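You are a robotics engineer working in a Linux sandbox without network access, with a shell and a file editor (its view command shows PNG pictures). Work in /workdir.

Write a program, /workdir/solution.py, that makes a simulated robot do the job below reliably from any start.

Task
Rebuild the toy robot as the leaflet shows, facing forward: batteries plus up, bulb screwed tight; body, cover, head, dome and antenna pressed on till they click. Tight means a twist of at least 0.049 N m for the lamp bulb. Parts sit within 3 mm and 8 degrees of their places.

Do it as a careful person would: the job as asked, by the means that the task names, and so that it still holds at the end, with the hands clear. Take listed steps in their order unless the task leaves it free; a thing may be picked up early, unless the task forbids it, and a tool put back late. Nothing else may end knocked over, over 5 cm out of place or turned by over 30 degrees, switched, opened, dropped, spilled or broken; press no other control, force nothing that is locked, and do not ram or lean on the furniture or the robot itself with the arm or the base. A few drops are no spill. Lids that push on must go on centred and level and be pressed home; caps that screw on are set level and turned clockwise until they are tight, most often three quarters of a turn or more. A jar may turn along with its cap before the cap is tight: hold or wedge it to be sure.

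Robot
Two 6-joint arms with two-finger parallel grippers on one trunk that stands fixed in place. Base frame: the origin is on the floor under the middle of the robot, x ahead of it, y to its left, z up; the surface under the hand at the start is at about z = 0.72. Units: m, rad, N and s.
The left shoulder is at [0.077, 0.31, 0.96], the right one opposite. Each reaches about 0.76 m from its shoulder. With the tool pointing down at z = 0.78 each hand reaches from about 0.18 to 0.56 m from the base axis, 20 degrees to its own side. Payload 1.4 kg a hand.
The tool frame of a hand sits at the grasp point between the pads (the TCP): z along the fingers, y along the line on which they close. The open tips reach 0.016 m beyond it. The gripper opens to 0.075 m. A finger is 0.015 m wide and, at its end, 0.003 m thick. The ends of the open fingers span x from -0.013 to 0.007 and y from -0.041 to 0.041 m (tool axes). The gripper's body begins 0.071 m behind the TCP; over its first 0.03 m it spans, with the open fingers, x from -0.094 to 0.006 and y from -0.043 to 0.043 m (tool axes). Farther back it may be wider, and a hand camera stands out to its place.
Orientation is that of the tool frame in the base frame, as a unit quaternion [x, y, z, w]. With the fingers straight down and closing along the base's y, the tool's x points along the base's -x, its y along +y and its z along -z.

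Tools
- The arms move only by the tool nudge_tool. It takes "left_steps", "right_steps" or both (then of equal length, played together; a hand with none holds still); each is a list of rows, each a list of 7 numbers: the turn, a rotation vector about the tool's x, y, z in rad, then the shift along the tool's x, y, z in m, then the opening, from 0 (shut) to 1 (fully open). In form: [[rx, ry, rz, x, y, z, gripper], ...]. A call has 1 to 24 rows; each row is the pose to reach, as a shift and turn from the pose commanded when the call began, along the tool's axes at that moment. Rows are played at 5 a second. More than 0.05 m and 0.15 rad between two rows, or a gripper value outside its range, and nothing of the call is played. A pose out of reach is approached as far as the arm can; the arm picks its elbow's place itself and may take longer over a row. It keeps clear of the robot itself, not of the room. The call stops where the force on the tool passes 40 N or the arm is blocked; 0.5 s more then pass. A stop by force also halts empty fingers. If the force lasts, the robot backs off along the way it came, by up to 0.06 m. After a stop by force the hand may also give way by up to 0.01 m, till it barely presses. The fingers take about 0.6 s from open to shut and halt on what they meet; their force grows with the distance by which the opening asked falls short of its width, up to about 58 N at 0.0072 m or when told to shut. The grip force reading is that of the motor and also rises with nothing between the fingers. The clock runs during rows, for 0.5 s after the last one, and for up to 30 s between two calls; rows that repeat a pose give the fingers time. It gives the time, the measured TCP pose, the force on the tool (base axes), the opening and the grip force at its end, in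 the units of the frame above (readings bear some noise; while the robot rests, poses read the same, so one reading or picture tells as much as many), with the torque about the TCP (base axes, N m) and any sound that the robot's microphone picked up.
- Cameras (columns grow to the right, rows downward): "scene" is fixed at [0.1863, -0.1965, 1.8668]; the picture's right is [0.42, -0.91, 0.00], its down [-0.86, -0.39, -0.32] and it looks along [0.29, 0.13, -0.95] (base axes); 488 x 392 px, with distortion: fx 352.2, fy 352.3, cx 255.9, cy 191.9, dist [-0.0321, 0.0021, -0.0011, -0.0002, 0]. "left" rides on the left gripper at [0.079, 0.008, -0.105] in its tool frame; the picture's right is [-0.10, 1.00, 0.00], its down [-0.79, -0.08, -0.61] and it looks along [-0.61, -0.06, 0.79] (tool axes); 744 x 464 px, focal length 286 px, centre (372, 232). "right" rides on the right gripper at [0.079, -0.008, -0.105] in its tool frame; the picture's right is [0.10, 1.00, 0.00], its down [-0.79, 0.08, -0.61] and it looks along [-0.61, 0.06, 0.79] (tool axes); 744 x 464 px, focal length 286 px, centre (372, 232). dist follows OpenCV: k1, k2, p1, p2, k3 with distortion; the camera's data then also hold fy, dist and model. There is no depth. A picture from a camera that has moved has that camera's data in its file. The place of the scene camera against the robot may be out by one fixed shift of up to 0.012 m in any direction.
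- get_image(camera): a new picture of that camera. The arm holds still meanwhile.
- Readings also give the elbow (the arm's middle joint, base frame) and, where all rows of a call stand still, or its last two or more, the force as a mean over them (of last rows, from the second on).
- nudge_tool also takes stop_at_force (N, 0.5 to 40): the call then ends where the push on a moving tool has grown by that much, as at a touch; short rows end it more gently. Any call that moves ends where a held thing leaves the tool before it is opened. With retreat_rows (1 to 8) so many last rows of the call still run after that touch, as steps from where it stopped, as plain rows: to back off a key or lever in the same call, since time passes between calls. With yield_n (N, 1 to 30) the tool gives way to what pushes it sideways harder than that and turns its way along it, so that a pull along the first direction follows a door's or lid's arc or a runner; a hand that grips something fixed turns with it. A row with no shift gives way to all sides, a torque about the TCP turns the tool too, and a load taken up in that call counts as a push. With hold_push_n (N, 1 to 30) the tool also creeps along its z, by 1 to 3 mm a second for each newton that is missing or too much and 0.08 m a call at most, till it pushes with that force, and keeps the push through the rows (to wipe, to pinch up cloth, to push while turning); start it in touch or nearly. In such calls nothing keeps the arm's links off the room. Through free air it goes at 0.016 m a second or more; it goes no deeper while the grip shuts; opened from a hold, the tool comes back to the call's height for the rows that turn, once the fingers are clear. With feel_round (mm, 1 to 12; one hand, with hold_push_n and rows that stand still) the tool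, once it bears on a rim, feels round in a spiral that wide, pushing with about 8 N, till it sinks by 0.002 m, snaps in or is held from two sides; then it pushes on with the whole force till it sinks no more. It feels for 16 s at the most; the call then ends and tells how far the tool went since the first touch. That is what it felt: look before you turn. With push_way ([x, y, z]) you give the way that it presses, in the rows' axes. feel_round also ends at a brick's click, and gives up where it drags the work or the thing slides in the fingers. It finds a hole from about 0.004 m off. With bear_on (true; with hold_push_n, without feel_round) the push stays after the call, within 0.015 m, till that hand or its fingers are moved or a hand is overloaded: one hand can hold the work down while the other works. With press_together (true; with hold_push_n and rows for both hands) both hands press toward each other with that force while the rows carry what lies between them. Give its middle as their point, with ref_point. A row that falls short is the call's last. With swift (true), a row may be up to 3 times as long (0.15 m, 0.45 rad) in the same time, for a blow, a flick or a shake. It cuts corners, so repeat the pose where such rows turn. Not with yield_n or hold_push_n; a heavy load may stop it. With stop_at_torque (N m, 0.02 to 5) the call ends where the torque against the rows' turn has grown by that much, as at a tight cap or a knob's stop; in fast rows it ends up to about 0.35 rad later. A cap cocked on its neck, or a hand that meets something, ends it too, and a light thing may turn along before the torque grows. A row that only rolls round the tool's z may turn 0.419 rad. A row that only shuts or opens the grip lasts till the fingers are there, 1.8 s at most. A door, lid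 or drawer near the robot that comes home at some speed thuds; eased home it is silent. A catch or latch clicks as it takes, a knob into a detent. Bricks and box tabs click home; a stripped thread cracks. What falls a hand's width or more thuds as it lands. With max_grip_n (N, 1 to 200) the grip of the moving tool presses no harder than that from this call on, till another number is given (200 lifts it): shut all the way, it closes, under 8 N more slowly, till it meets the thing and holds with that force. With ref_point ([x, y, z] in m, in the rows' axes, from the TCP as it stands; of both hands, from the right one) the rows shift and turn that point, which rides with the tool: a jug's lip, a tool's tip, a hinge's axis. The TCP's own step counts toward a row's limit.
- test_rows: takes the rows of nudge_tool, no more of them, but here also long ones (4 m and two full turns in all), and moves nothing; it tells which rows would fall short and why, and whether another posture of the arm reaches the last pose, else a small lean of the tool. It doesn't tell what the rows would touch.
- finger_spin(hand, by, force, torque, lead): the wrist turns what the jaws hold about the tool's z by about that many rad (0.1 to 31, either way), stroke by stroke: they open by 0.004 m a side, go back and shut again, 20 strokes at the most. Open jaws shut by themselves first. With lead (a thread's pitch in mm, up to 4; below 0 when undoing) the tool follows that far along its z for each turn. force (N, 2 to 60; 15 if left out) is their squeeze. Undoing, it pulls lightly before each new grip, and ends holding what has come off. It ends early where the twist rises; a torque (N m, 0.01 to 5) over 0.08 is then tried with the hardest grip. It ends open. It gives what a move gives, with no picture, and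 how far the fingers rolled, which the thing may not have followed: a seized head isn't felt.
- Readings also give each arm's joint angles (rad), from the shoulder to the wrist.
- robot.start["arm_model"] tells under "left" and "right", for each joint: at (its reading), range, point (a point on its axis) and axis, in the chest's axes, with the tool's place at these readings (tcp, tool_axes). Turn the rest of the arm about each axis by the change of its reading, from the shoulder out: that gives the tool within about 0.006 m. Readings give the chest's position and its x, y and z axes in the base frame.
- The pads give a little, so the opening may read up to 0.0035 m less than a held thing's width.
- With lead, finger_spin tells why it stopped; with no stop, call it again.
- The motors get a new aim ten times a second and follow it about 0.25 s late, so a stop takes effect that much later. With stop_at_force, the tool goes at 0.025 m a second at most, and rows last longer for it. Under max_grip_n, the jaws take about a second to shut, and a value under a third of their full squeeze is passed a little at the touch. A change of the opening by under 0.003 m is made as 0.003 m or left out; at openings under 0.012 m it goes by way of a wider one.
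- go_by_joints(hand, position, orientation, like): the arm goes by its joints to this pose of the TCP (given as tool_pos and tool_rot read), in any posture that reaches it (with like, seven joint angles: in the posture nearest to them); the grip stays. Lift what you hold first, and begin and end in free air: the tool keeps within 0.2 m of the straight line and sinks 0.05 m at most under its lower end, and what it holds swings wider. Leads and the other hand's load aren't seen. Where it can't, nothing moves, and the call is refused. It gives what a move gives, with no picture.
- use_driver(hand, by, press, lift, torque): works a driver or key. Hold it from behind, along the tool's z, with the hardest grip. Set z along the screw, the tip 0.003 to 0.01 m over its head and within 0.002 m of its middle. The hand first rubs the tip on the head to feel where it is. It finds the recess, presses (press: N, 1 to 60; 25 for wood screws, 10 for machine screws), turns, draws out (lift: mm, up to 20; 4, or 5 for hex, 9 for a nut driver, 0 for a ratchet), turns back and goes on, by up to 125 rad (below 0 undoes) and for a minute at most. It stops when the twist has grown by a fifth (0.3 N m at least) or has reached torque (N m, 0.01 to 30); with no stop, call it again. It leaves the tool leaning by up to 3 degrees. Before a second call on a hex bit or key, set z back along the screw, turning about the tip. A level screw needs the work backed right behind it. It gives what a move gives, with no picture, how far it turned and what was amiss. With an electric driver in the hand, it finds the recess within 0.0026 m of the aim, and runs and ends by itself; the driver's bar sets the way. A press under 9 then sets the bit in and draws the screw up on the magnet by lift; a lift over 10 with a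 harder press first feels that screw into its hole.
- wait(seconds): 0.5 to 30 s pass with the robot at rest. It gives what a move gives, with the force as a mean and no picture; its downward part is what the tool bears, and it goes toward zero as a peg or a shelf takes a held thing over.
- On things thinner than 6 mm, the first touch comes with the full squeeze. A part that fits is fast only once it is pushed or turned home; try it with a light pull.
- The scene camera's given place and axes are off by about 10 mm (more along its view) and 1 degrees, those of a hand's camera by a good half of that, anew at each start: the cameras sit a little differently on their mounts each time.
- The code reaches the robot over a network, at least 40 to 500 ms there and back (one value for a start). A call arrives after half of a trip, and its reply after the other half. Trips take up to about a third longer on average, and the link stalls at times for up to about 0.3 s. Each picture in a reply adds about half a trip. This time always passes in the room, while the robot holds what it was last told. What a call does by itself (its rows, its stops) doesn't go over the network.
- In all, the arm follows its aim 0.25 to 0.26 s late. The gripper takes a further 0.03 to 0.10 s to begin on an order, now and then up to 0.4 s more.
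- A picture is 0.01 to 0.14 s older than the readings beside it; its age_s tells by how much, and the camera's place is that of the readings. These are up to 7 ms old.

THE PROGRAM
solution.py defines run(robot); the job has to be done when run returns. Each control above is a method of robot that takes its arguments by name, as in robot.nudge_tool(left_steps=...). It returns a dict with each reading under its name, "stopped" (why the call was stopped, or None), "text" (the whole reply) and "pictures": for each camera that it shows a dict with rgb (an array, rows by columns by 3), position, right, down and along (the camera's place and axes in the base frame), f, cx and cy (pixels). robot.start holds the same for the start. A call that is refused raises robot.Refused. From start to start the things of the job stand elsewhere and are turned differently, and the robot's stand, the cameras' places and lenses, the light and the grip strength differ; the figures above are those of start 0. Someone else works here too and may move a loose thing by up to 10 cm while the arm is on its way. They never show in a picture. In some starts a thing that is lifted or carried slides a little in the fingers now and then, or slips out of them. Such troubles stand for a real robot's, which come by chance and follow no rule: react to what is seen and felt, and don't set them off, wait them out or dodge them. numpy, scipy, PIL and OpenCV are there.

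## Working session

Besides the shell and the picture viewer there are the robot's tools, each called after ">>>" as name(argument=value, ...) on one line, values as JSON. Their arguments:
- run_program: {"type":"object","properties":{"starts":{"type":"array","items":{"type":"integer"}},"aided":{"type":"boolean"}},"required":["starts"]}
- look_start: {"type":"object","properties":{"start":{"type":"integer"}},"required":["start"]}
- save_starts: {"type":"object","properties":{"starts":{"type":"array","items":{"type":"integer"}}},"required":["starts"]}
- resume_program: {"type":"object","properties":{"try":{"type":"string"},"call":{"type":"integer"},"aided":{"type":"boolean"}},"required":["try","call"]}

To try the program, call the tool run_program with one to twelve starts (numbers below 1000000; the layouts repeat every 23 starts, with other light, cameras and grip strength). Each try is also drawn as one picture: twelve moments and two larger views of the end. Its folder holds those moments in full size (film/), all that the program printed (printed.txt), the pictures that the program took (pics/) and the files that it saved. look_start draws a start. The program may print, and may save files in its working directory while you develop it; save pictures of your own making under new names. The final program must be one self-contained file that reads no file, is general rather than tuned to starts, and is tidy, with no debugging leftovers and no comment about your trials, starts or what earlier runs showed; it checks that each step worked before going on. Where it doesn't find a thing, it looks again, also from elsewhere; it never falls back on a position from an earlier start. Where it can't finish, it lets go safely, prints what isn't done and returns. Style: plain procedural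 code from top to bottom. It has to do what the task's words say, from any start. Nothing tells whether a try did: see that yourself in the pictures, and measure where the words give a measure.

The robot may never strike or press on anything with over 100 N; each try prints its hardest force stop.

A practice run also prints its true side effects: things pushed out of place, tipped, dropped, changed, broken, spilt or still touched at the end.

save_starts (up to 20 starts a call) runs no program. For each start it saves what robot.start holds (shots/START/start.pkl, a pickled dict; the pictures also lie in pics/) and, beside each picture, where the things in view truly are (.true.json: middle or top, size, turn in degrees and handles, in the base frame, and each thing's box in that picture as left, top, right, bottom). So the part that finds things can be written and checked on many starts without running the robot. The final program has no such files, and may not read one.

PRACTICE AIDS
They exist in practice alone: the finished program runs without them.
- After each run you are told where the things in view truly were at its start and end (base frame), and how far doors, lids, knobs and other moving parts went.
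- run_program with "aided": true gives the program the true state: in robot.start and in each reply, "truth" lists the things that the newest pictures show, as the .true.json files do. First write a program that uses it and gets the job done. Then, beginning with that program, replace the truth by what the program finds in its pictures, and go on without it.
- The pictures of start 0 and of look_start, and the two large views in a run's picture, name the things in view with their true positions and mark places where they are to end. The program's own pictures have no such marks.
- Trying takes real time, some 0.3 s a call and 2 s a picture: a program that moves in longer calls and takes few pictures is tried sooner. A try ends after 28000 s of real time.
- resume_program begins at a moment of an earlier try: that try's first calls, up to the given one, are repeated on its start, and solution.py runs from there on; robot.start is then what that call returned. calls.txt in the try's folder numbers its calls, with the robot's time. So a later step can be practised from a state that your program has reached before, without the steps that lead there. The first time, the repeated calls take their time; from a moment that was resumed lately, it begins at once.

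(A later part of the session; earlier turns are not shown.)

>>> run_program(starts=[30,54,56,58,36,37,38,62,41,42,45,47], aided=true)

```text
start 30: the program ran to its end; ended at 1957 s after 990 calls; force stops 0; side effects: none; picture: runs/023_start30/film.png
truly, at the start (base frame, m): track base middle [0.577, -0.063, 0.767], turned -40.0 degrees; robot leg middle [0.589, 0.273, 0.745], turned -48.0 degrees; robot leg middle [0.577, 0.197, 0.761], turned -89.0 degrees; battery middle [0.491, 0.26, 0.744], turned -76.0 degrees; battery middle [0.547, 0.276, 0.744], turned -85.0 degrees; dial panel middle [0.49, 0.088, 0.754], turned -90.0 degrees; robot arm middle [0.62, -0.215, 0.779], turned -90.0 degrees; robot arm middle [0.62, -0.32, 0.779], turned -90.0 degrees; robot body middle [0.64, 0.093, 0.762], turned -135.0 degrees; shoulder cover middle [0.552, -0.25, 0.751], turned -90.0 degrees; robot head middle [0.513, -0.351, 0.757], turned 171.0 degrees; lamp bulb middle [0.485, -0.402, 0.727], turned -156.0 degrees; lamp dome middle [0.37, -0.155, 0.74], turned -113.0 degrees; antenna middle [0.451, -0.36, 0.726], turned 169.0 degrees; foam block middle [0.555, -0.28, 0.762], turned -90.0 degrees
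truly, at the end (base frame, m): track base middle [0.316, -0.038, 0.767], turned -93.0 degrees; robot leg middle [0.317, -0.018, 0.775], turned 87.0 degrees; robot leg middle [0.314, -0.058, 0.775], turned 87.0 degrees; robot arm middle [0.312, -0.099, 0.864], turned -93.0 degrees; robot arm middle [0.319, 0.023, 0.864], turned 87.0 degrees; robot body middle [0.315, -0.038, 0.838], turned -93.0 degrees; shoulder cover middle [0.315, -0.038, 0.885], turned -93.0 degrees; robot head middle [0.316, -0.038, 0.912], turned -96.0 degrees; lamp dome middle [0.316, -0.038, 0.95], turned -20.0 degrees; antenna middle [0.316, -0.038, 0.985], turned 138.0 degrees; foam block middle [0.578, -0.278, 0.762], turned -87.0 degrees; blue t-shirt middle [0.563, -0.671, 0.752], its own corners (two of the hem, then the upper outer ends) [[0.484, -0.675, 0.721], [0.556, -0.667, 0.721], [0.612, -0.769, 0.721], [0.508, -0.594, 0.721]], the middle of its top edge [0.647, -0.693, 0.725], 21% lying open; foam block middle [0.555, 0.14, 0.728], turned -90.0 degrees
bas26 leg43 leg47 bod96 bat50 bat46 pan40 cov46 arm43 arm42 hea61 bul239***** dom59 ant94 cpu331 mem409

start 54: the program ran to its end; ended at 2157 s after 1011 calls; force stops 0; side effects: none; picture: runs/023_start54/film.png
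truly, at the start (base frame, m): track base middle [0.487, -0.072, 0.767], turned 46.0 degrees; robot leg middle [0.575, 0.307, 0.745], turned 40.0 degrees; robot leg middle [0.456, 0.269, 0.745], turned 109.0 degrees; battery middle [0.455, 0.212, 0.748], turned -93.0 degrees; battery middle [0.452, 0.162, 0.748], turned -93.0 degrees; dial panel middle [0.449, 0.09, 0.754], turned -93.0 degrees; robot arm middle [0.57, -0.215, 0.779], turned -90.0 degrees; robot arm middle [0.57, -0.32, 0.779], turned -90.0 degrees; robot body middle [0.601, 0.093, 0.762], turned -95.0 degrees; shoulder cover middle [0.502, -0.25, 0.751], turned -90.0 degrees; robot head middle [0.496, -0.425, 0.741], turned 122.0 degrees; lamp bulb middle [0.613, -0.291, 0.727], turned 131.0 degrees; lamp dome middle [0.328, -0.213, 0.739], turned -51.0 degrees; antenna middle [0.401, -0.287, 0.726], turned 81.0 degrees; foam block middle [0.505, -0.28, 0.762], turned -90.0 degrees; foam block middle [0.516, 0.139, 0.728], turned -93.0 degrees
truly, at the end (base frame, m): track base middle [0.326, -0.041, 0.767], turned -92.0 degrees; robot leg middle [0.327, -0.022, 0.775], turned 88.0 degrees; robot leg middle [0.325, -0.061, 0.775], turned 88.0 degrees; dial panel middle [0.305, -0.041, 0.853], turned -92.0 degrees; robot arm middle [0.328, 0.02, 0.864], turned 88.0 degrees; robot arm middle [0.323, -0.103, 0.864], turned -92.0 degrees; robot body middle [0.325, -0.041, 0.838], turned -92.0 degrees; shoulder cover middle [0.325, -0.041, 0.885], turned -92.0 degrees; robot head middle [0.326, -0.041, 0.912], turned -96.0 degrees; lamp dome middle [0.326, -0.041, 0.95], turned -174.0 degrees; antenna middle [0.326, -0.041, 0.985], turned -15.0 degrees; foam block middle [0.486, -0.282, 0.762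], turned -88.0 degrees; blue t-shirt middle [0.513, -0.671, 0.752], its own corners (two of the hem, then the upper outer ends) [[0.434, -0.675, 0.721], [0.506, -0.667, 0.721], [0.562, -0.769, 0.721], [0.458, -0.594, 0.721]], the middle of its top edge [0.597, -0.693, 0.725], 21% lying open; foam block middle [0.516, 0.139, 0.728], turned -93.0 degrees
bas28 leg46 leg37 bod188 bat44 bat52 pan38 cov51 arm37 arm42 hea63 bul182 dom81 ant64 cpu348 mem418

start 56: the program ran to its end; ended at 566 s after 259 calls; force stops 0; side effects: none; picture: runs/023_start56/film.png
truly, at the start (base frame, m): track base middle [0.517, -0.091, 0.767], turned -99.0 degrees; robot leg middle [0.643, 0.233, 0.761], turned -170.0 degrees; robot leg middle [0.554, 0.159, 0.761], turned -107.0 degrees; battery middle [0.484, 0.265, 0.744], turned 72.0 degrees; battery middle [0.528, 0.248, 0.744], turned -49.0 degrees; dial panel middle [0.49, 0.088, 0.754], turned -90.0 degrees; robot arm middle [0.62, -0.215, 0.779], turned -90.0 degrees; robot arm middle [0.62, -0.32, 0.779], turned -90.0 degrees; robot body middle [0.601, 0.049, 0.762], turned 139.0 degrees; shoulder cover middle [0.552, -0.25, 0.751], turned -90.0 degrees; robot head middle [0.57, -0.419, 0.741], turned 135.0 degrees; lamp bulb middle [0.487, -0.305, 0.742], turned -90.0 degrees; lamp dome middle [0.388, -0.21, 0.739], turned 42.0 degrees; antenna middle [0.456, -0.433, 0.726], turned 87.0 degrees; foam block middle [0.555, -0.28, 0.762], turned -90.0 degrees; foam block middle [0.555, 0.14, 0.728], turned -90.0 degrees
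truly, at the end (base frame, m): track base middle [0.335, -0.038, 0.767], turned -135.0 degrees; robot leg middle [0.349, -0.024, 0.775], turned 46.0 degrees; robot leg middle [0.321, -0.052, 0.775], turned -134.0 degrees; battery middle [0.484, 0.265, 0.744], turned 72.0 degrees; battery middle [0.528, 0.248, 0.744], turned -49.0 degrees; dial panel middle [0.49, 0.088, 0.754], turned -90.0 degrees; robot arm middle [0.62, -0.215, 0.779], turned -90.0 degrees; robot arm middle [0.62, -0.32, 0.779], turned -90.0 degrees; robot body middle [0.545, -0.082, 0.746], turned 165.0 degrees; shoulder cover middle [0.552, -0.25, 0.751], turned -90.0 degrees; robot head middle [0.57, -0.419, 0.741], turned 135.0 degrees; lamp bulb middle [0.487, -0.305, 0.742], turned -90.0 degrees; lamp dome middle [0.388, -0.21, 0.739], turned 42.0 degrees; antenna middle [0.456, -0.433, 0.726], turned 87.0 degrees; foam block middle [0.555, -0.28, 0.762], turned -90.0 degrees; foam block middle [0.555, 0.14, 0.728], turned -90.0 degrees
bas24 leg44 leg47 bod!85************ cpu163 mem206

start 58: the program ran to its end; ended at 1141 s after 577 calls; force stops 0; side effects: none; picture: runs/023_start58/film.png
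truly, at the start (base frame, m): track base middle [0.535, -0.017, 0.767], turned -26.0 degrees; robot leg middle [0.419, 0.222, 0.733], turned -112.0 degrees; robot leg middle [0.502, 0.184, 0.761], turned -3.0 degrees; battery middle [0.512, 0.315, 0.744], turned -54.0 degrees; battery middle [0.542, 0.295, 0.744], turned -98.0 degrees; dial panel middle [0.62, 0.115, 0.754], turned -3.0 degrees; robot arm middle [0.62, -0.165, 0.779], turned -90.0 degrees; robot arm middle [0.62, -0.27, 0.779], turned -90.0 degrees; robot body middle [0.625, 0.292, 0.758], turned -5.0 degrees; shoulder cover middle [0.553, -0.2, 0.751], turned -90.0 degrees; robot head middle [0.557, -0.376, 0.741], turned 112.0 degrees; lamp bulb middle [0.452, -0.244, 0.727], turned 159.0 degrees; lamp dome middle [0.479, -0.146, 0.755], turned -87.0 degrees; antenna middle [0.48, -0.424, 0.726], turned 35.0 degrees; foam block middle [0.572, 0.183, 0.728], turned -3.0 degrees; red price sign middle [0.29, -0.75, 0.737], turned -90.0 degrees
truly, at the end (base frame, m): track base middle [0.316, -0.041, 0.767], turned -136.0 degrees; robot leg middle [0.301, -0.054, 0.775], turned -137.0 degrees; robot leg middle [0.33, -0.027, 0.775], turned 43.0 degrees; dial panel middle [0.301, -0.025, 0.853], turned -136.0 degrees; robot arm middle [0.272, -0.084, 0.864], turned -135.0 degrees; robot arm middle [0.651, -0.298, 0.779], turned -89.0 degrees; robot body middle [0.316, -0.04, 0.838], turned -136.0 degrees; shoulder cover middle [0.316, -0.04, 0.885], turned -136.0 degrees; robot head middle [0.556, -0.387, 0.741], turned 100.0 degrees; lamp bulb middle [0.452, -0.244, 0.727], turned 159.0 degrees; lamp dome middle [0.509, -0.176, 0.755], turned -87.0 degrees; antenna middle [0.48, -0.424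, 0.726], turned 35.0 degrees; blue t-shirt middle [0.563, -0.62, 0.752], its own corners (two of the hem, then the upper outer ends) [[0.484, -0.625, 0.721], [0.556, -0.617, 0.721], [0.613, -0.719, 0.721], [0.509, -0.544, 0.721]], the middle of its top edge [0.647, -0.643, 0.725], 21% lying open; foam block middle [0.585, -0.258, 0.762], turned -89.0 degrees; red price sign middle [0.29, -0.75, 0.737], turned -90.0 degrees; green size sign middle [0.37, -0.75, 0.737], turned -90.0 degrees
bas24 leg46 leg41 bod86 bat41 bat42 pan42 cov57 arm57 arm!83************ cpu161 mem408

start 36: the program ran to its end; ended at 1179 s after 564 calls; force stops 0; side effects: none; picture: runs/023_start36/film.png
truly, at the start (base frame, m): track base middle [0.591, -0.092, 0.767], turned -87.0 degrees; robot leg middle [0.643, 0.166, 0.761], turned -88.0 degrees; robot leg middle [0.495, 0.298, 0.733], turned -65.0 degrees; battery middle [0.49, 0.21, 0.748], turned -90.0 degrees; battery middle [0.49, 0.16, 0.748], turned -90.0 degrees; dial panel middle [0.49, 0.088, 0.754], turned -90.0 degrees; robot arm middle [0.62, -0.215, 0.779], turned -90.0 degrees; robot arm middle [0.62, -0.32, 0.779], turned -90.0 degrees; robot body middle [0.574, 0.063, 0.762], turned 122.0 degrees; shoulder cover middle [0.552, -0.25, 0.751], turned -90.0 degrees; robot head middle [0.524, -0.369, 0.757], turned -103.0 degrees; lamp bulb middle [0.471, -0.404, 0.727], turned -63.0 degrees; lamp dome middle [0.393, -0.241, 0.739], turned 146.0 degrees; antenna middle [0.406, -0.279, 0.726], turned -68.0 degrees; red price sign middle [0.29, -0.8, 0.737], turned -90.0 degrees; green size sign middle [0.37, -0.8, 0.737], turned -90.0 degrees
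truly, at the end (base frame, m): track base middle [0.32, -0.048, 0.767], turned -136.0 degrees; robot leg middle [0.334, -0.034, 0.775], turned -136.0 degrees; robot leg middle [0.306, -0.062, 0.775], turned 45.0 degrees; dial panel middle [0.305, -0.033, 0.853], turned -135.0 degrees; robot arm middle [0.277, -0.092, 0.864], turned -135.0 degrees; robot arm middle [0.65, -0.345, 0.779], turned -92.0 degrees; robot body middle [0.32, -0.048, 0.838], turned -135.0 degrees; shoulder cover middle [0.32, -0.048, 0.885], turned -135.0 degrees; robot head middle [0.552, -0.387, 0.757], turned -107.0 degrees; lamp bulb middle [0.471, -0.404, 0.727], turned -63.0 degrees; lamp dome middle [0.393, -0.241, 0.739], turned 146.0 degrees; antenna middle [0.406, -0.279, 0.726], turned -68.0 degrees; foam block middle [0.587, -0.301, 0.762], turned -92.0 degrees; foam block middle [0.555, 0.14, 0.728], turned -90.0 degrees; blue t-shirt middle [0.563, -0.671, 0.752], its own corners (two of the hem, then the upper outer ends) [[0.484, -0.675, 0.721], [0.556, -0.667, 0.721], [0.612, -0.769, 0.721], [0.508, -0.594, 0.721]], the middle of its top edge [0.647, -0.693, 0.725], 21% lying open
bas24 leg50 leg44 bod94 bat42 bat40 pan42 cov48 arm42 arm!80************ cpu167 mem411

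start 37: the program ran to its end; ended at 356 s after 215 calls; force stops 0; side effects: none; picture: runs/023_start37/film.png
truly, at the start (base frame, m): track base middle [0.537, -0.028, 0.767], turned 161.0 degrees; robot leg middle [0.583, 0.294, 0.761], turned 0.0 degrees; robot leg middle [0.497, 0.203, 0.761], turned 12.0 degrees; battery middle [0.445, 0.328, 0.744], turned 134.0 degrees; battery middle [0.449, 0.199, 0.748], turned -83.0 degrees; dial panel middle [0.458, 0.128, 0.754], turned -83.0 degrees; robot arm middle [0.57, -0.165, 0.779], turned -90.0 degrees; robot arm middle [0.57, -0.27, 0.779], turned -90.0 degrees; robot body middle [0.553, 0.108, 0.762], turned 93.0 degrees; shoulder cover middle [0.502, -0.2, 0.751], turned -90.0 degrees; robot head middle [0.515, -0.361, 0.741], turned 162.0 degrees; lamp bulb middle [0.416, -0.338, 0.727], turned -149.0 degrees; lamp dome middle [0.414, -0.189, 0.755], turned -103.0 degrees; antenna middle [0.42, -0.414, 0.726], turned -114.0 degrees; foam block middle [0.505, -0.23, 0.762], turned -90.0 degrees; foam block middle [0.516, 0.187, 0.728], turned -83.0 degrees
truly, at the end (base frame, m): track base middle [0.339, -0.029, 0.767], turned -136.0 degrees; robot leg middle [0.354, -0.014, 0.775], turned 45.0 degrees; robot leg middle [0.325, -0.043, 0.775], turned 45.0 degrees; battery middle [0.445, 0.328, 0.744], turned 134.0 degrees; battery middle [0.449, 0.199, 0.748], turned -83.0 degrees; dial panel middle [0.458, 0.128, 0.754], turned -83.0 degrees; robot arm middle [0.57, -0.165, 0.779], turned -90.0 degrees; robot arm middle [0.57, -0.27, 0.779], turned -90.0 degrees; robot body middle [0.553, 0.108, 0.762], turned 93.0 degrees; shoulder cover middle [0.502, -0.2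, 0.751], turned -90.0 degrees; robot head middle [0.515, -0.361, 0.741], turned 162.0 degrees; lamp bulb middle [0.416, -0.338, 0.727], turned -149.0 degrees; lamp dome middle [0.414, -0.189, 0.755], turned -103.0 degrees; antenna middle [0.42, -0.414, 0.726], turned -114.0 degrees; foam block middle [0.505, -0.23, 0.762], turned -90.0 degrees; blue t-shirt middle [0.513, -0.621, 0.752], its own corners (two of the hem, then the upper outer ends) [[0.434, -0.625, 0.721], [0.506, -0.617, 0.721], [0.562, -0.719, 0.721], [0.458, -0.544, 0.721]], the middle of its top edge [0.597, -0.643, 0.725], 21% lying open
bas25 leg46 leg48* bod!37************ cpu57 mem207

start 38: the program ran to its end; ended at 1087 s after 613 calls; force stops 0; side effects: none; picture: runs/023_start38/film.png
truly, at the start (base frame, m): track base middle [0.546, -0.179, 0.767], turned 141.0 degrees; robot leg middle [0.486, 0.196, 0.745], turned 65.0 degrees; robot leg middle [0.534, 0.054, 0.761], turned 57.0 degrees; battery middle [0.49, 0.11, 0.748], turned -90.0 degrees; battery middle [0.547, 0.149, 0.744], turned -157.0 degrees; dial panel middle [0.49, -0.012, 0.754], turned -90.0 degrees; robot arm middle [0.62, -0.315, 0.779], turned -90.0 degrees; robot arm middle [0.62, -0.42, 0.779], turned -90.0 degrees; robot body middle [0.603, -0.024, 0.762], turned -33.0 degrees; shoulder cover middle [0.553, -0.35, 0.751], turned -90.0 degrees; robot head middle [0.571, -0.525, 0.741], turned -134.0 degrees; lamp bulb middle [0.449, -0.368, 0.727], turned 170.0 degrees; lamp dome middle [0.379, -0.297, 0.739], turned 30.0 degrees; antenna middle [0.467, -0.564, 0.726], turned 20.0 degrees; foam block middle [0.555, -0.38, 0.762], turned -90.0 degrees
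truly, at the end (base frame, m): track base middle [0.312, -0.049, 0.767], turned -136.0 degrees; robot leg middle [0.297, -0.063, 0.775], turned 43.0 degrees; robot leg middle [0.326, -0.035, 0.775], turned 43.0 degrees; dial panel middle [0.297, -0.034, 0.853], turned -136.0 degrees; robot arm middle [0.268, -0.092, 0.864], turned -135.0 degrees; robot arm middle [0.645, -0.434, 0.779], turned -85.0 degrees; robot body middle [0.311, -0.048, 0.838], turned -136.0 degrees; shoulder cover middle [0.311, -0.048, 0.885], turned -135.0 degrees; robot head middle [0.571, -0.534, 0.741], turned -140.0 degrees; lamp bulb middle [0.449, -0.368, 0.727], turned 170.0 degrees; lamp dome middle [0.379, -0.297, 0.739], turned 30.0 degrees; antenna middle [0.467, -0.564, 0.726], turned 20.0 degrees; foam block middle [0.577, -0.4, 0.762], turned -85.0 degrees
bas39 leg49 leg41 bod122* bat43 bat41 pan53* cov44 arm40 arm!83************ cpu159 mem413

start 62: the program ran to its end; ended at 2024 s after 968 calls; force stops 0; side effects: none; picture: runs/023_start62/film.png
truly, at the start (base frame, m): track base middle [0.588, -0.073, 0.767], turned -4.0 degrees; robot leg middle [0.705, 0.142, 0.735], turned -123.0 degrees; robot leg middle [0.481, 0.186, 0.761], turned -174.0 degrees; battery middle [0.563, 0.25, 0.744], turned 50.0 degrees; battery middle [0.499, 0.263, 0.744], turned 111.0 degrees; dial panel middle [0.49, 0.088, 0.754], turned -90.0 degrees; robot arm middle [0.62, -0.215, 0.779], turned -90.0 degrees; robot arm middle [0.62, -0.32, 0.779], turned -90.0 degrees; robot body middle [0.569, 0.085, 0.762], turned -129.0 degrees; shoulder cover middle [0.552, -0.25, 0.751], turned -90.0 degrees; robot head middle [0.573, -0.41, 0.749], turned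 103.0 degrees; lamp bulb middle [0.49, -0.397, 0.727], turned 72.0 degrees; lamp dome middle [0.367, -0.224, 0.739], turned 91.0 degrees; antenna middle [0.492, -0.474, 0.726], turned -122.0 degrees; foam block middle [0.555, -0.28, 0.762], turned -90.0 degrees
truly, at the end (base frame, m): 
bas25 leg50 leg86 bod87 bat40 bat40 pan40 cov45 arm44* arm46 hea92 bul136 dom79 ant100 cpu283 mem416

start 41: the program ran to its end; ended at 1209 s after 621 calls; force stops 0; side effects: none; picture: runs/023_start41/film.png
truly, at the start (base frame, m): track base middle [0.663, -0.116, 0.767], turned -94.0 degrees; robot leg middle [0.579, 0.243, 0.733], turned -171.0 degrees; robot leg middle [0.562, 0.098, 0.761], turned 102.0 degrees; battery middle [0.556, 0.214, 0.744], turned -54.0 degrees; battery middle [0.502, 0.095, 0.748], turned -86.0 degrees; dial panel middle [0.507, 0.023, 0.754], turned -86.0 degrees; robot arm middle [0.62, -0.265, 0.779], turned -90.0 degrees; robot arm middle [0.62, -0.37, 0.779], turned -90.0 degrees; robot body middle [0.645, 0.026, 0.762], turned -132.0 degrees; shoulder cover middle [0.552, -0.3, 0.751], turned -90.0 degrees; robot head middle [0.574, -0.479, 0.741], turned -36.0 degrees; lamp bulb middle [0.473, -0.449, 0.727], turned 42.0 degrees; lamp dome middle [0.479, -0.298, 0.755], turned -129.0 degrees; antenna middle [0.459, -0.499, 0.726], turned 174.0 degrees; foam block middle [0.555, -0.33, 0.762], turned -90.0 degrees
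truly, at the end (base frame, m): track base middle [0.315, -0.034, 0.767], turned -135.0 degrees; robot leg middle [0.329, -0.02, 0.775], turned -135.0 degrees; robot leg middle [0.301, -0.048, 0.775], turned 45.0 degrees; dial panel middle [0.3, -0.019, 0.853], turned -135.0 degrees; robot arm middle [0.272, -0.078, 0.864], turned -134.0 degrees; robot arm middle [0.646, -0.364, 0.779], turned -87.0 degrees; robot body middle [0.314, -0.034, 0.838], turned -135.0 degrees; shoulder cover middle [0.314, -0.034, 0.885], turned -135.0 degrees; robot head middle [0.574, -0.479, 0.741], turned -36.0 degrees; lamp bulb middle [0.473, -0.449, 0.727], turned 42.0 degrees; lamp dome middle [0.501, -0.3, 0.755], turned -125.0 degrees; antenna middle [0.459, -0.499, 0.726], turned 174.0 degrees; foam block middle [0.579, -0.327, 0.762], turned -87.0 degrees
bas25 leg48 leg67 bod148* bat44 bat43 pan42 cov42 arm43* arm!61************ cpu174 mem424

start 42: the program ran to its end; ended at 2168 s after 884 calls; force stops 0; side effects: none; picture: runs/023_start42/film.png
truly, at the start (base frame, m): track base middle [0.602, -0.072, 0.767], turned -39.0 degrees; robot leg middle [0.623, 0.174, 0.761], turned -162.0 degrees; robot leg middle [0.576, 0.278, 0.745], turned -115.0 degrees; battery middle [0.49, 0.21, 0.748], turned -90.0 degrees; battery middle [0.49, 0.16, 0.748], turned -90.0 degrees; dial panel middle [0.49, 0.088, 0.754], turned -90.0 degrees; robot arm middle [0.62, -0.215, 0.779], turned -90.0 degrees; robot arm middle [0.62, -0.32, 0.779], turned -90.0 degrees; robot body middle [0.584, 0.082, 0.762], turned -20.0 degrees; shoulder cover middle [0.552, -0.25, 0.751], turned -90.0 degrees; robot head middle [0.566, -0.413, 0.741], turned -151.0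 degrees; lamp bulb middle [0.478, -0.394, 0.727], turned 3.0 degrees; lamp dome middle [0.473, -0.24, 0.755], turned -30.0 degrees; antenna middle [0.445, -0.349, 0.726], turned 158.0 degrees; red price sign middle [0.29, -0.8, 0.737], turned -90.0 degrees; green size sign middle [0.37, -0.8, 0.737], turned -90.0 degrees
truly, at the end (base frame, m): track base middle [0.336, -0.039, 0.767], turned -93.0 degrees; robot leg middle [0.337, -0.019, 0.775], turned 87.0 degrees; robot leg middle [0.334, -0.06, 0.775], turned -94.0 degrees; dial panel middle [0.315, -0.039, 0.853], turned -93.0 degrees; robot arm middle [0.339, 0.022, 0.864], turned 87.0 degrees; robot arm middle [0.332, -0.101, 0.864], turned -93.0 degrees; robot body middle [0.335, -0.039, 0.838], turned -93.0 degrees; shoulder cover middle [0.335, -0.039, 0.885], turned -93.0 degrees; robot head middle [0.336, -0.039, 0.912], turned -95.0 degrees; lamp dome middle [0.336, -0.039, 0.95], turned 51.0 degrees; antenna middle [0.336, -0.039, 0.985], turned -163.0 degrees; foam block middle [0.555, -0.28, 0.762], turned -90.0 degrees; foam block middle [0.555, 0.14, 0.728], turned -90.0 degrees; blue t-shirt middle [0.563, -0.671, 0.752], its own corners (two of the hem, then the upper outer ends) [[0.484, -0.675, 0.721], [0.556, -0.667, 0.721], [0.612, -0.769, 0.721], [0.508, -0.594, 0.721]], the middle of its top edge [0.647, -0.693, 0.725], 21% lying open
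bas26 leg46 leg50* bod90 bat41 bat43 pan40 cov40 arm45 arm49 hea62 bul169 dom63 ant62 cpu338 mem426

start 45: the program ran to its end; ended at 1219 s after 709 calls; force stops 0; side effects: none; picture: runs/023_start45/film.png
truly, at the start (base frame, m): track base middle [0.599, -0.082, 0.767], turned 159.0 degrees; robot leg middle [0.546, 0.125, 0.761], turned -33.0 degrees; robot leg middle [0.575, 0.276, 0.745], turned 102.0 degrees; battery middle [0.499, 0.203, 0.748], turned -94.0 degrees; battery middle [0.521, 0.249, 0.744], turned 116.0 degrees; dial panel middle [0.49, 0.081, 0.754], turned -94.0 degrees; robot arm middle [0.62, -0.215, 0.779], turned -90.0 degrees; robot arm middle [0.62, -0.32, 0.779], turned -90.0 degrees; robot body middle [0.643, 0.073, 0.762], turned 66.0 degrees; shoulder cover middle [0.552, -0.25, 0.751], turned -90.0 degrees; robot head middle [0.516, -0.376, 0.757], turned 15.0 degrees; lamp dome middle [0.412, -0.094, 0.739], turned -129.0 degrees; antenna middle [0.543, -0.469, 0.726], turned -71.0 degrees; red price sign middle [0.29, -0.8, 0.737], turned -90.0 degrees; green size sign middle [0.37, -0.8, 0.737], turned -90.0 degrees; blue t-shirt middle [0.563, -0.671, 0.752], its own corners (two of the hem, then the upper outer ends) [[0.484, -0.675, 0.721], [0.556, -0.667, 0.721], [0.612, -0.769, 0.721], [0.508, -0.594, 0.721]], the middle of its top edge [0.647, -0.693, 0.725], 21% lying open
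truly, at the end (base frame, m): track base middle [0.319, -0.05, 0.767], turned -94.0 degrees; robot leg middle [0.317, -0.07, 0.775], turned 86.0 degrees; robot leg middle [0.32, -0.031, 0.775], turned 87.0 degrees; robot arm middle [0.315, -0.111, 0.864], turned -94.0 degrees; robot arm middle [0.323, 0.011, 0.864], turned 86.0 degrees; robot body middle [0.318, -0.05, 0.838], turned -94.0 degrees; shoulder cover middle [0.318, -0.05, 0.885], turned -94.0 degrees; robot head middle [0.319, -0.05, 0.912], turned -94.0 degrees; lamp bulb middle [0.659, -0.334, 0.727], turned -13.0 degrees; lamp dome middle [0.412, -0.094, 0.739], turned -129.0 degrees; antenna middle [0.543, -0.469, 0.726], turned -71.0 degrees; foam block middle [0.555, -0.28, 0.762], turned -90.0 degrees; blue t-shirt middle [0.563, -0.671, 0.752], its own corners (two of the hem, then the upper outer ends) [[0.484, -0.675, 0.721], [0.556, -0.667, 0.721], [0.612, -0.769, 0.721], [0.508, -0.594, 0.721]], the middle of its top edge [0.647, -0.693, 0.725], 21% lying open
bas26 leg48 leg40 bod159* bat41 bat46 pan42 cov44 arm44 arm44 hea60 bul!57************ cpu158 mem423

start 47: the program ran to its end; ended at 2349 s after 1025 calls; force stops 0; side effects: none; picture: runs/023_start47/film.png
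truly, at the start (base frame, m): track base middle [0.556, -0.174, 0.767], turned -77.0 degrees; robot leg middle [0.662, 0.185, 0.733], turned 2.0 degrees; robot leg middle [0.536, 0.103, 0.761], turned 175.0 degrees; battery middle [0.49, 0.11, 0.748], turned -90.0 degrees; battery middle [0.513, 0.17, 0.744], turned 71.0 degrees; dial panel middle [0.49, -0.012, 0.754], turned -90.0 degrees; robot arm middle [0.62, -0.315, 0.779], turned -90.0 degrees; robot arm middle [0.62, -0.42, 0.779], turned -90.0 degrees; robot body middle [0.586, -0.025, 0.762], turned -103.0 degrees; shoulder cover middle [0.552, -0.35, 0.751], turned -90.0 degrees; robot head middle [0.691, -0.497, 0.742], turned -92.0 degrees; lamp bulb middle [0.514, -0.55, 0.727], turned 37.0 degrees; lamp dome middle [0.368, -0.298, 0.739], turned 109.0 degrees; antenna middle [0.454, -0.474, 0.726], turned -180.0 degrees
truly, at the end (base frame, m): track base middle [0.328, -0.037, 0.767], turned -92.0 degrees; robot leg middle [0.329, -0.018, 0.775], turned -92.0 degrees; robot leg middle [0.328, -0.057, 0.775], turned 88.0 degrees; dial panel middle [0.308, -0.037, 0.853], turned -92.0 degrees; robot arm middle [0.331, 0.024, 0.864], turned 88.0 degrees; robot arm middle [0.327, -0.099, 0.864], turned -92.0 degrees; robot body middle [0.328, -0.037, 0.838], turned -92.0 degrees; shoulder cover middle [0.328, -0.037, 0.885], turned -92.0 degrees; robot head middle [0.328, -0.037, 0.912], turned -96.0 degrees; lamp dome middle [0.328, -0.037, 0.95], turned 160.0 degrees; antenna middle [0.328, -0.037, 0.985], turned -93.0 degrees; foam block middle [0.558, -0.381, 0.762], turned -88.0 degrees
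bas24 leg45 leg68 bod95 bat44 bat73* pan40 cov46 arm40 arm45 hea132 bul156 dom81 ant78 cpu353 mem423
```

```bash
cd /workdir; ls; wc -l src/*; ls runs | tail -14; pgrep -af mem | head
```

```text
__pycache__
build.py
dev
pics
runs
shots
solution.py
src
start0
tmp
   174 src/a_geometry.py
   188 src/b_shapes.py
   202 src/c_vision.py
   189 src/d_world.py
   150 src/e_room.py
   205 src/f_motion.py
   442 src/g_sight.py
   236 src/h_plan.py
   462 src/i_skills.py
   221 src/j_run.py
  2469 total
022_start6
022_start9
023_start30
023_start36
023_start37
023_start38
023_start41
023_start42
023_start45
023_start47
023_start54
023_start56
023_start58
023_start62
```

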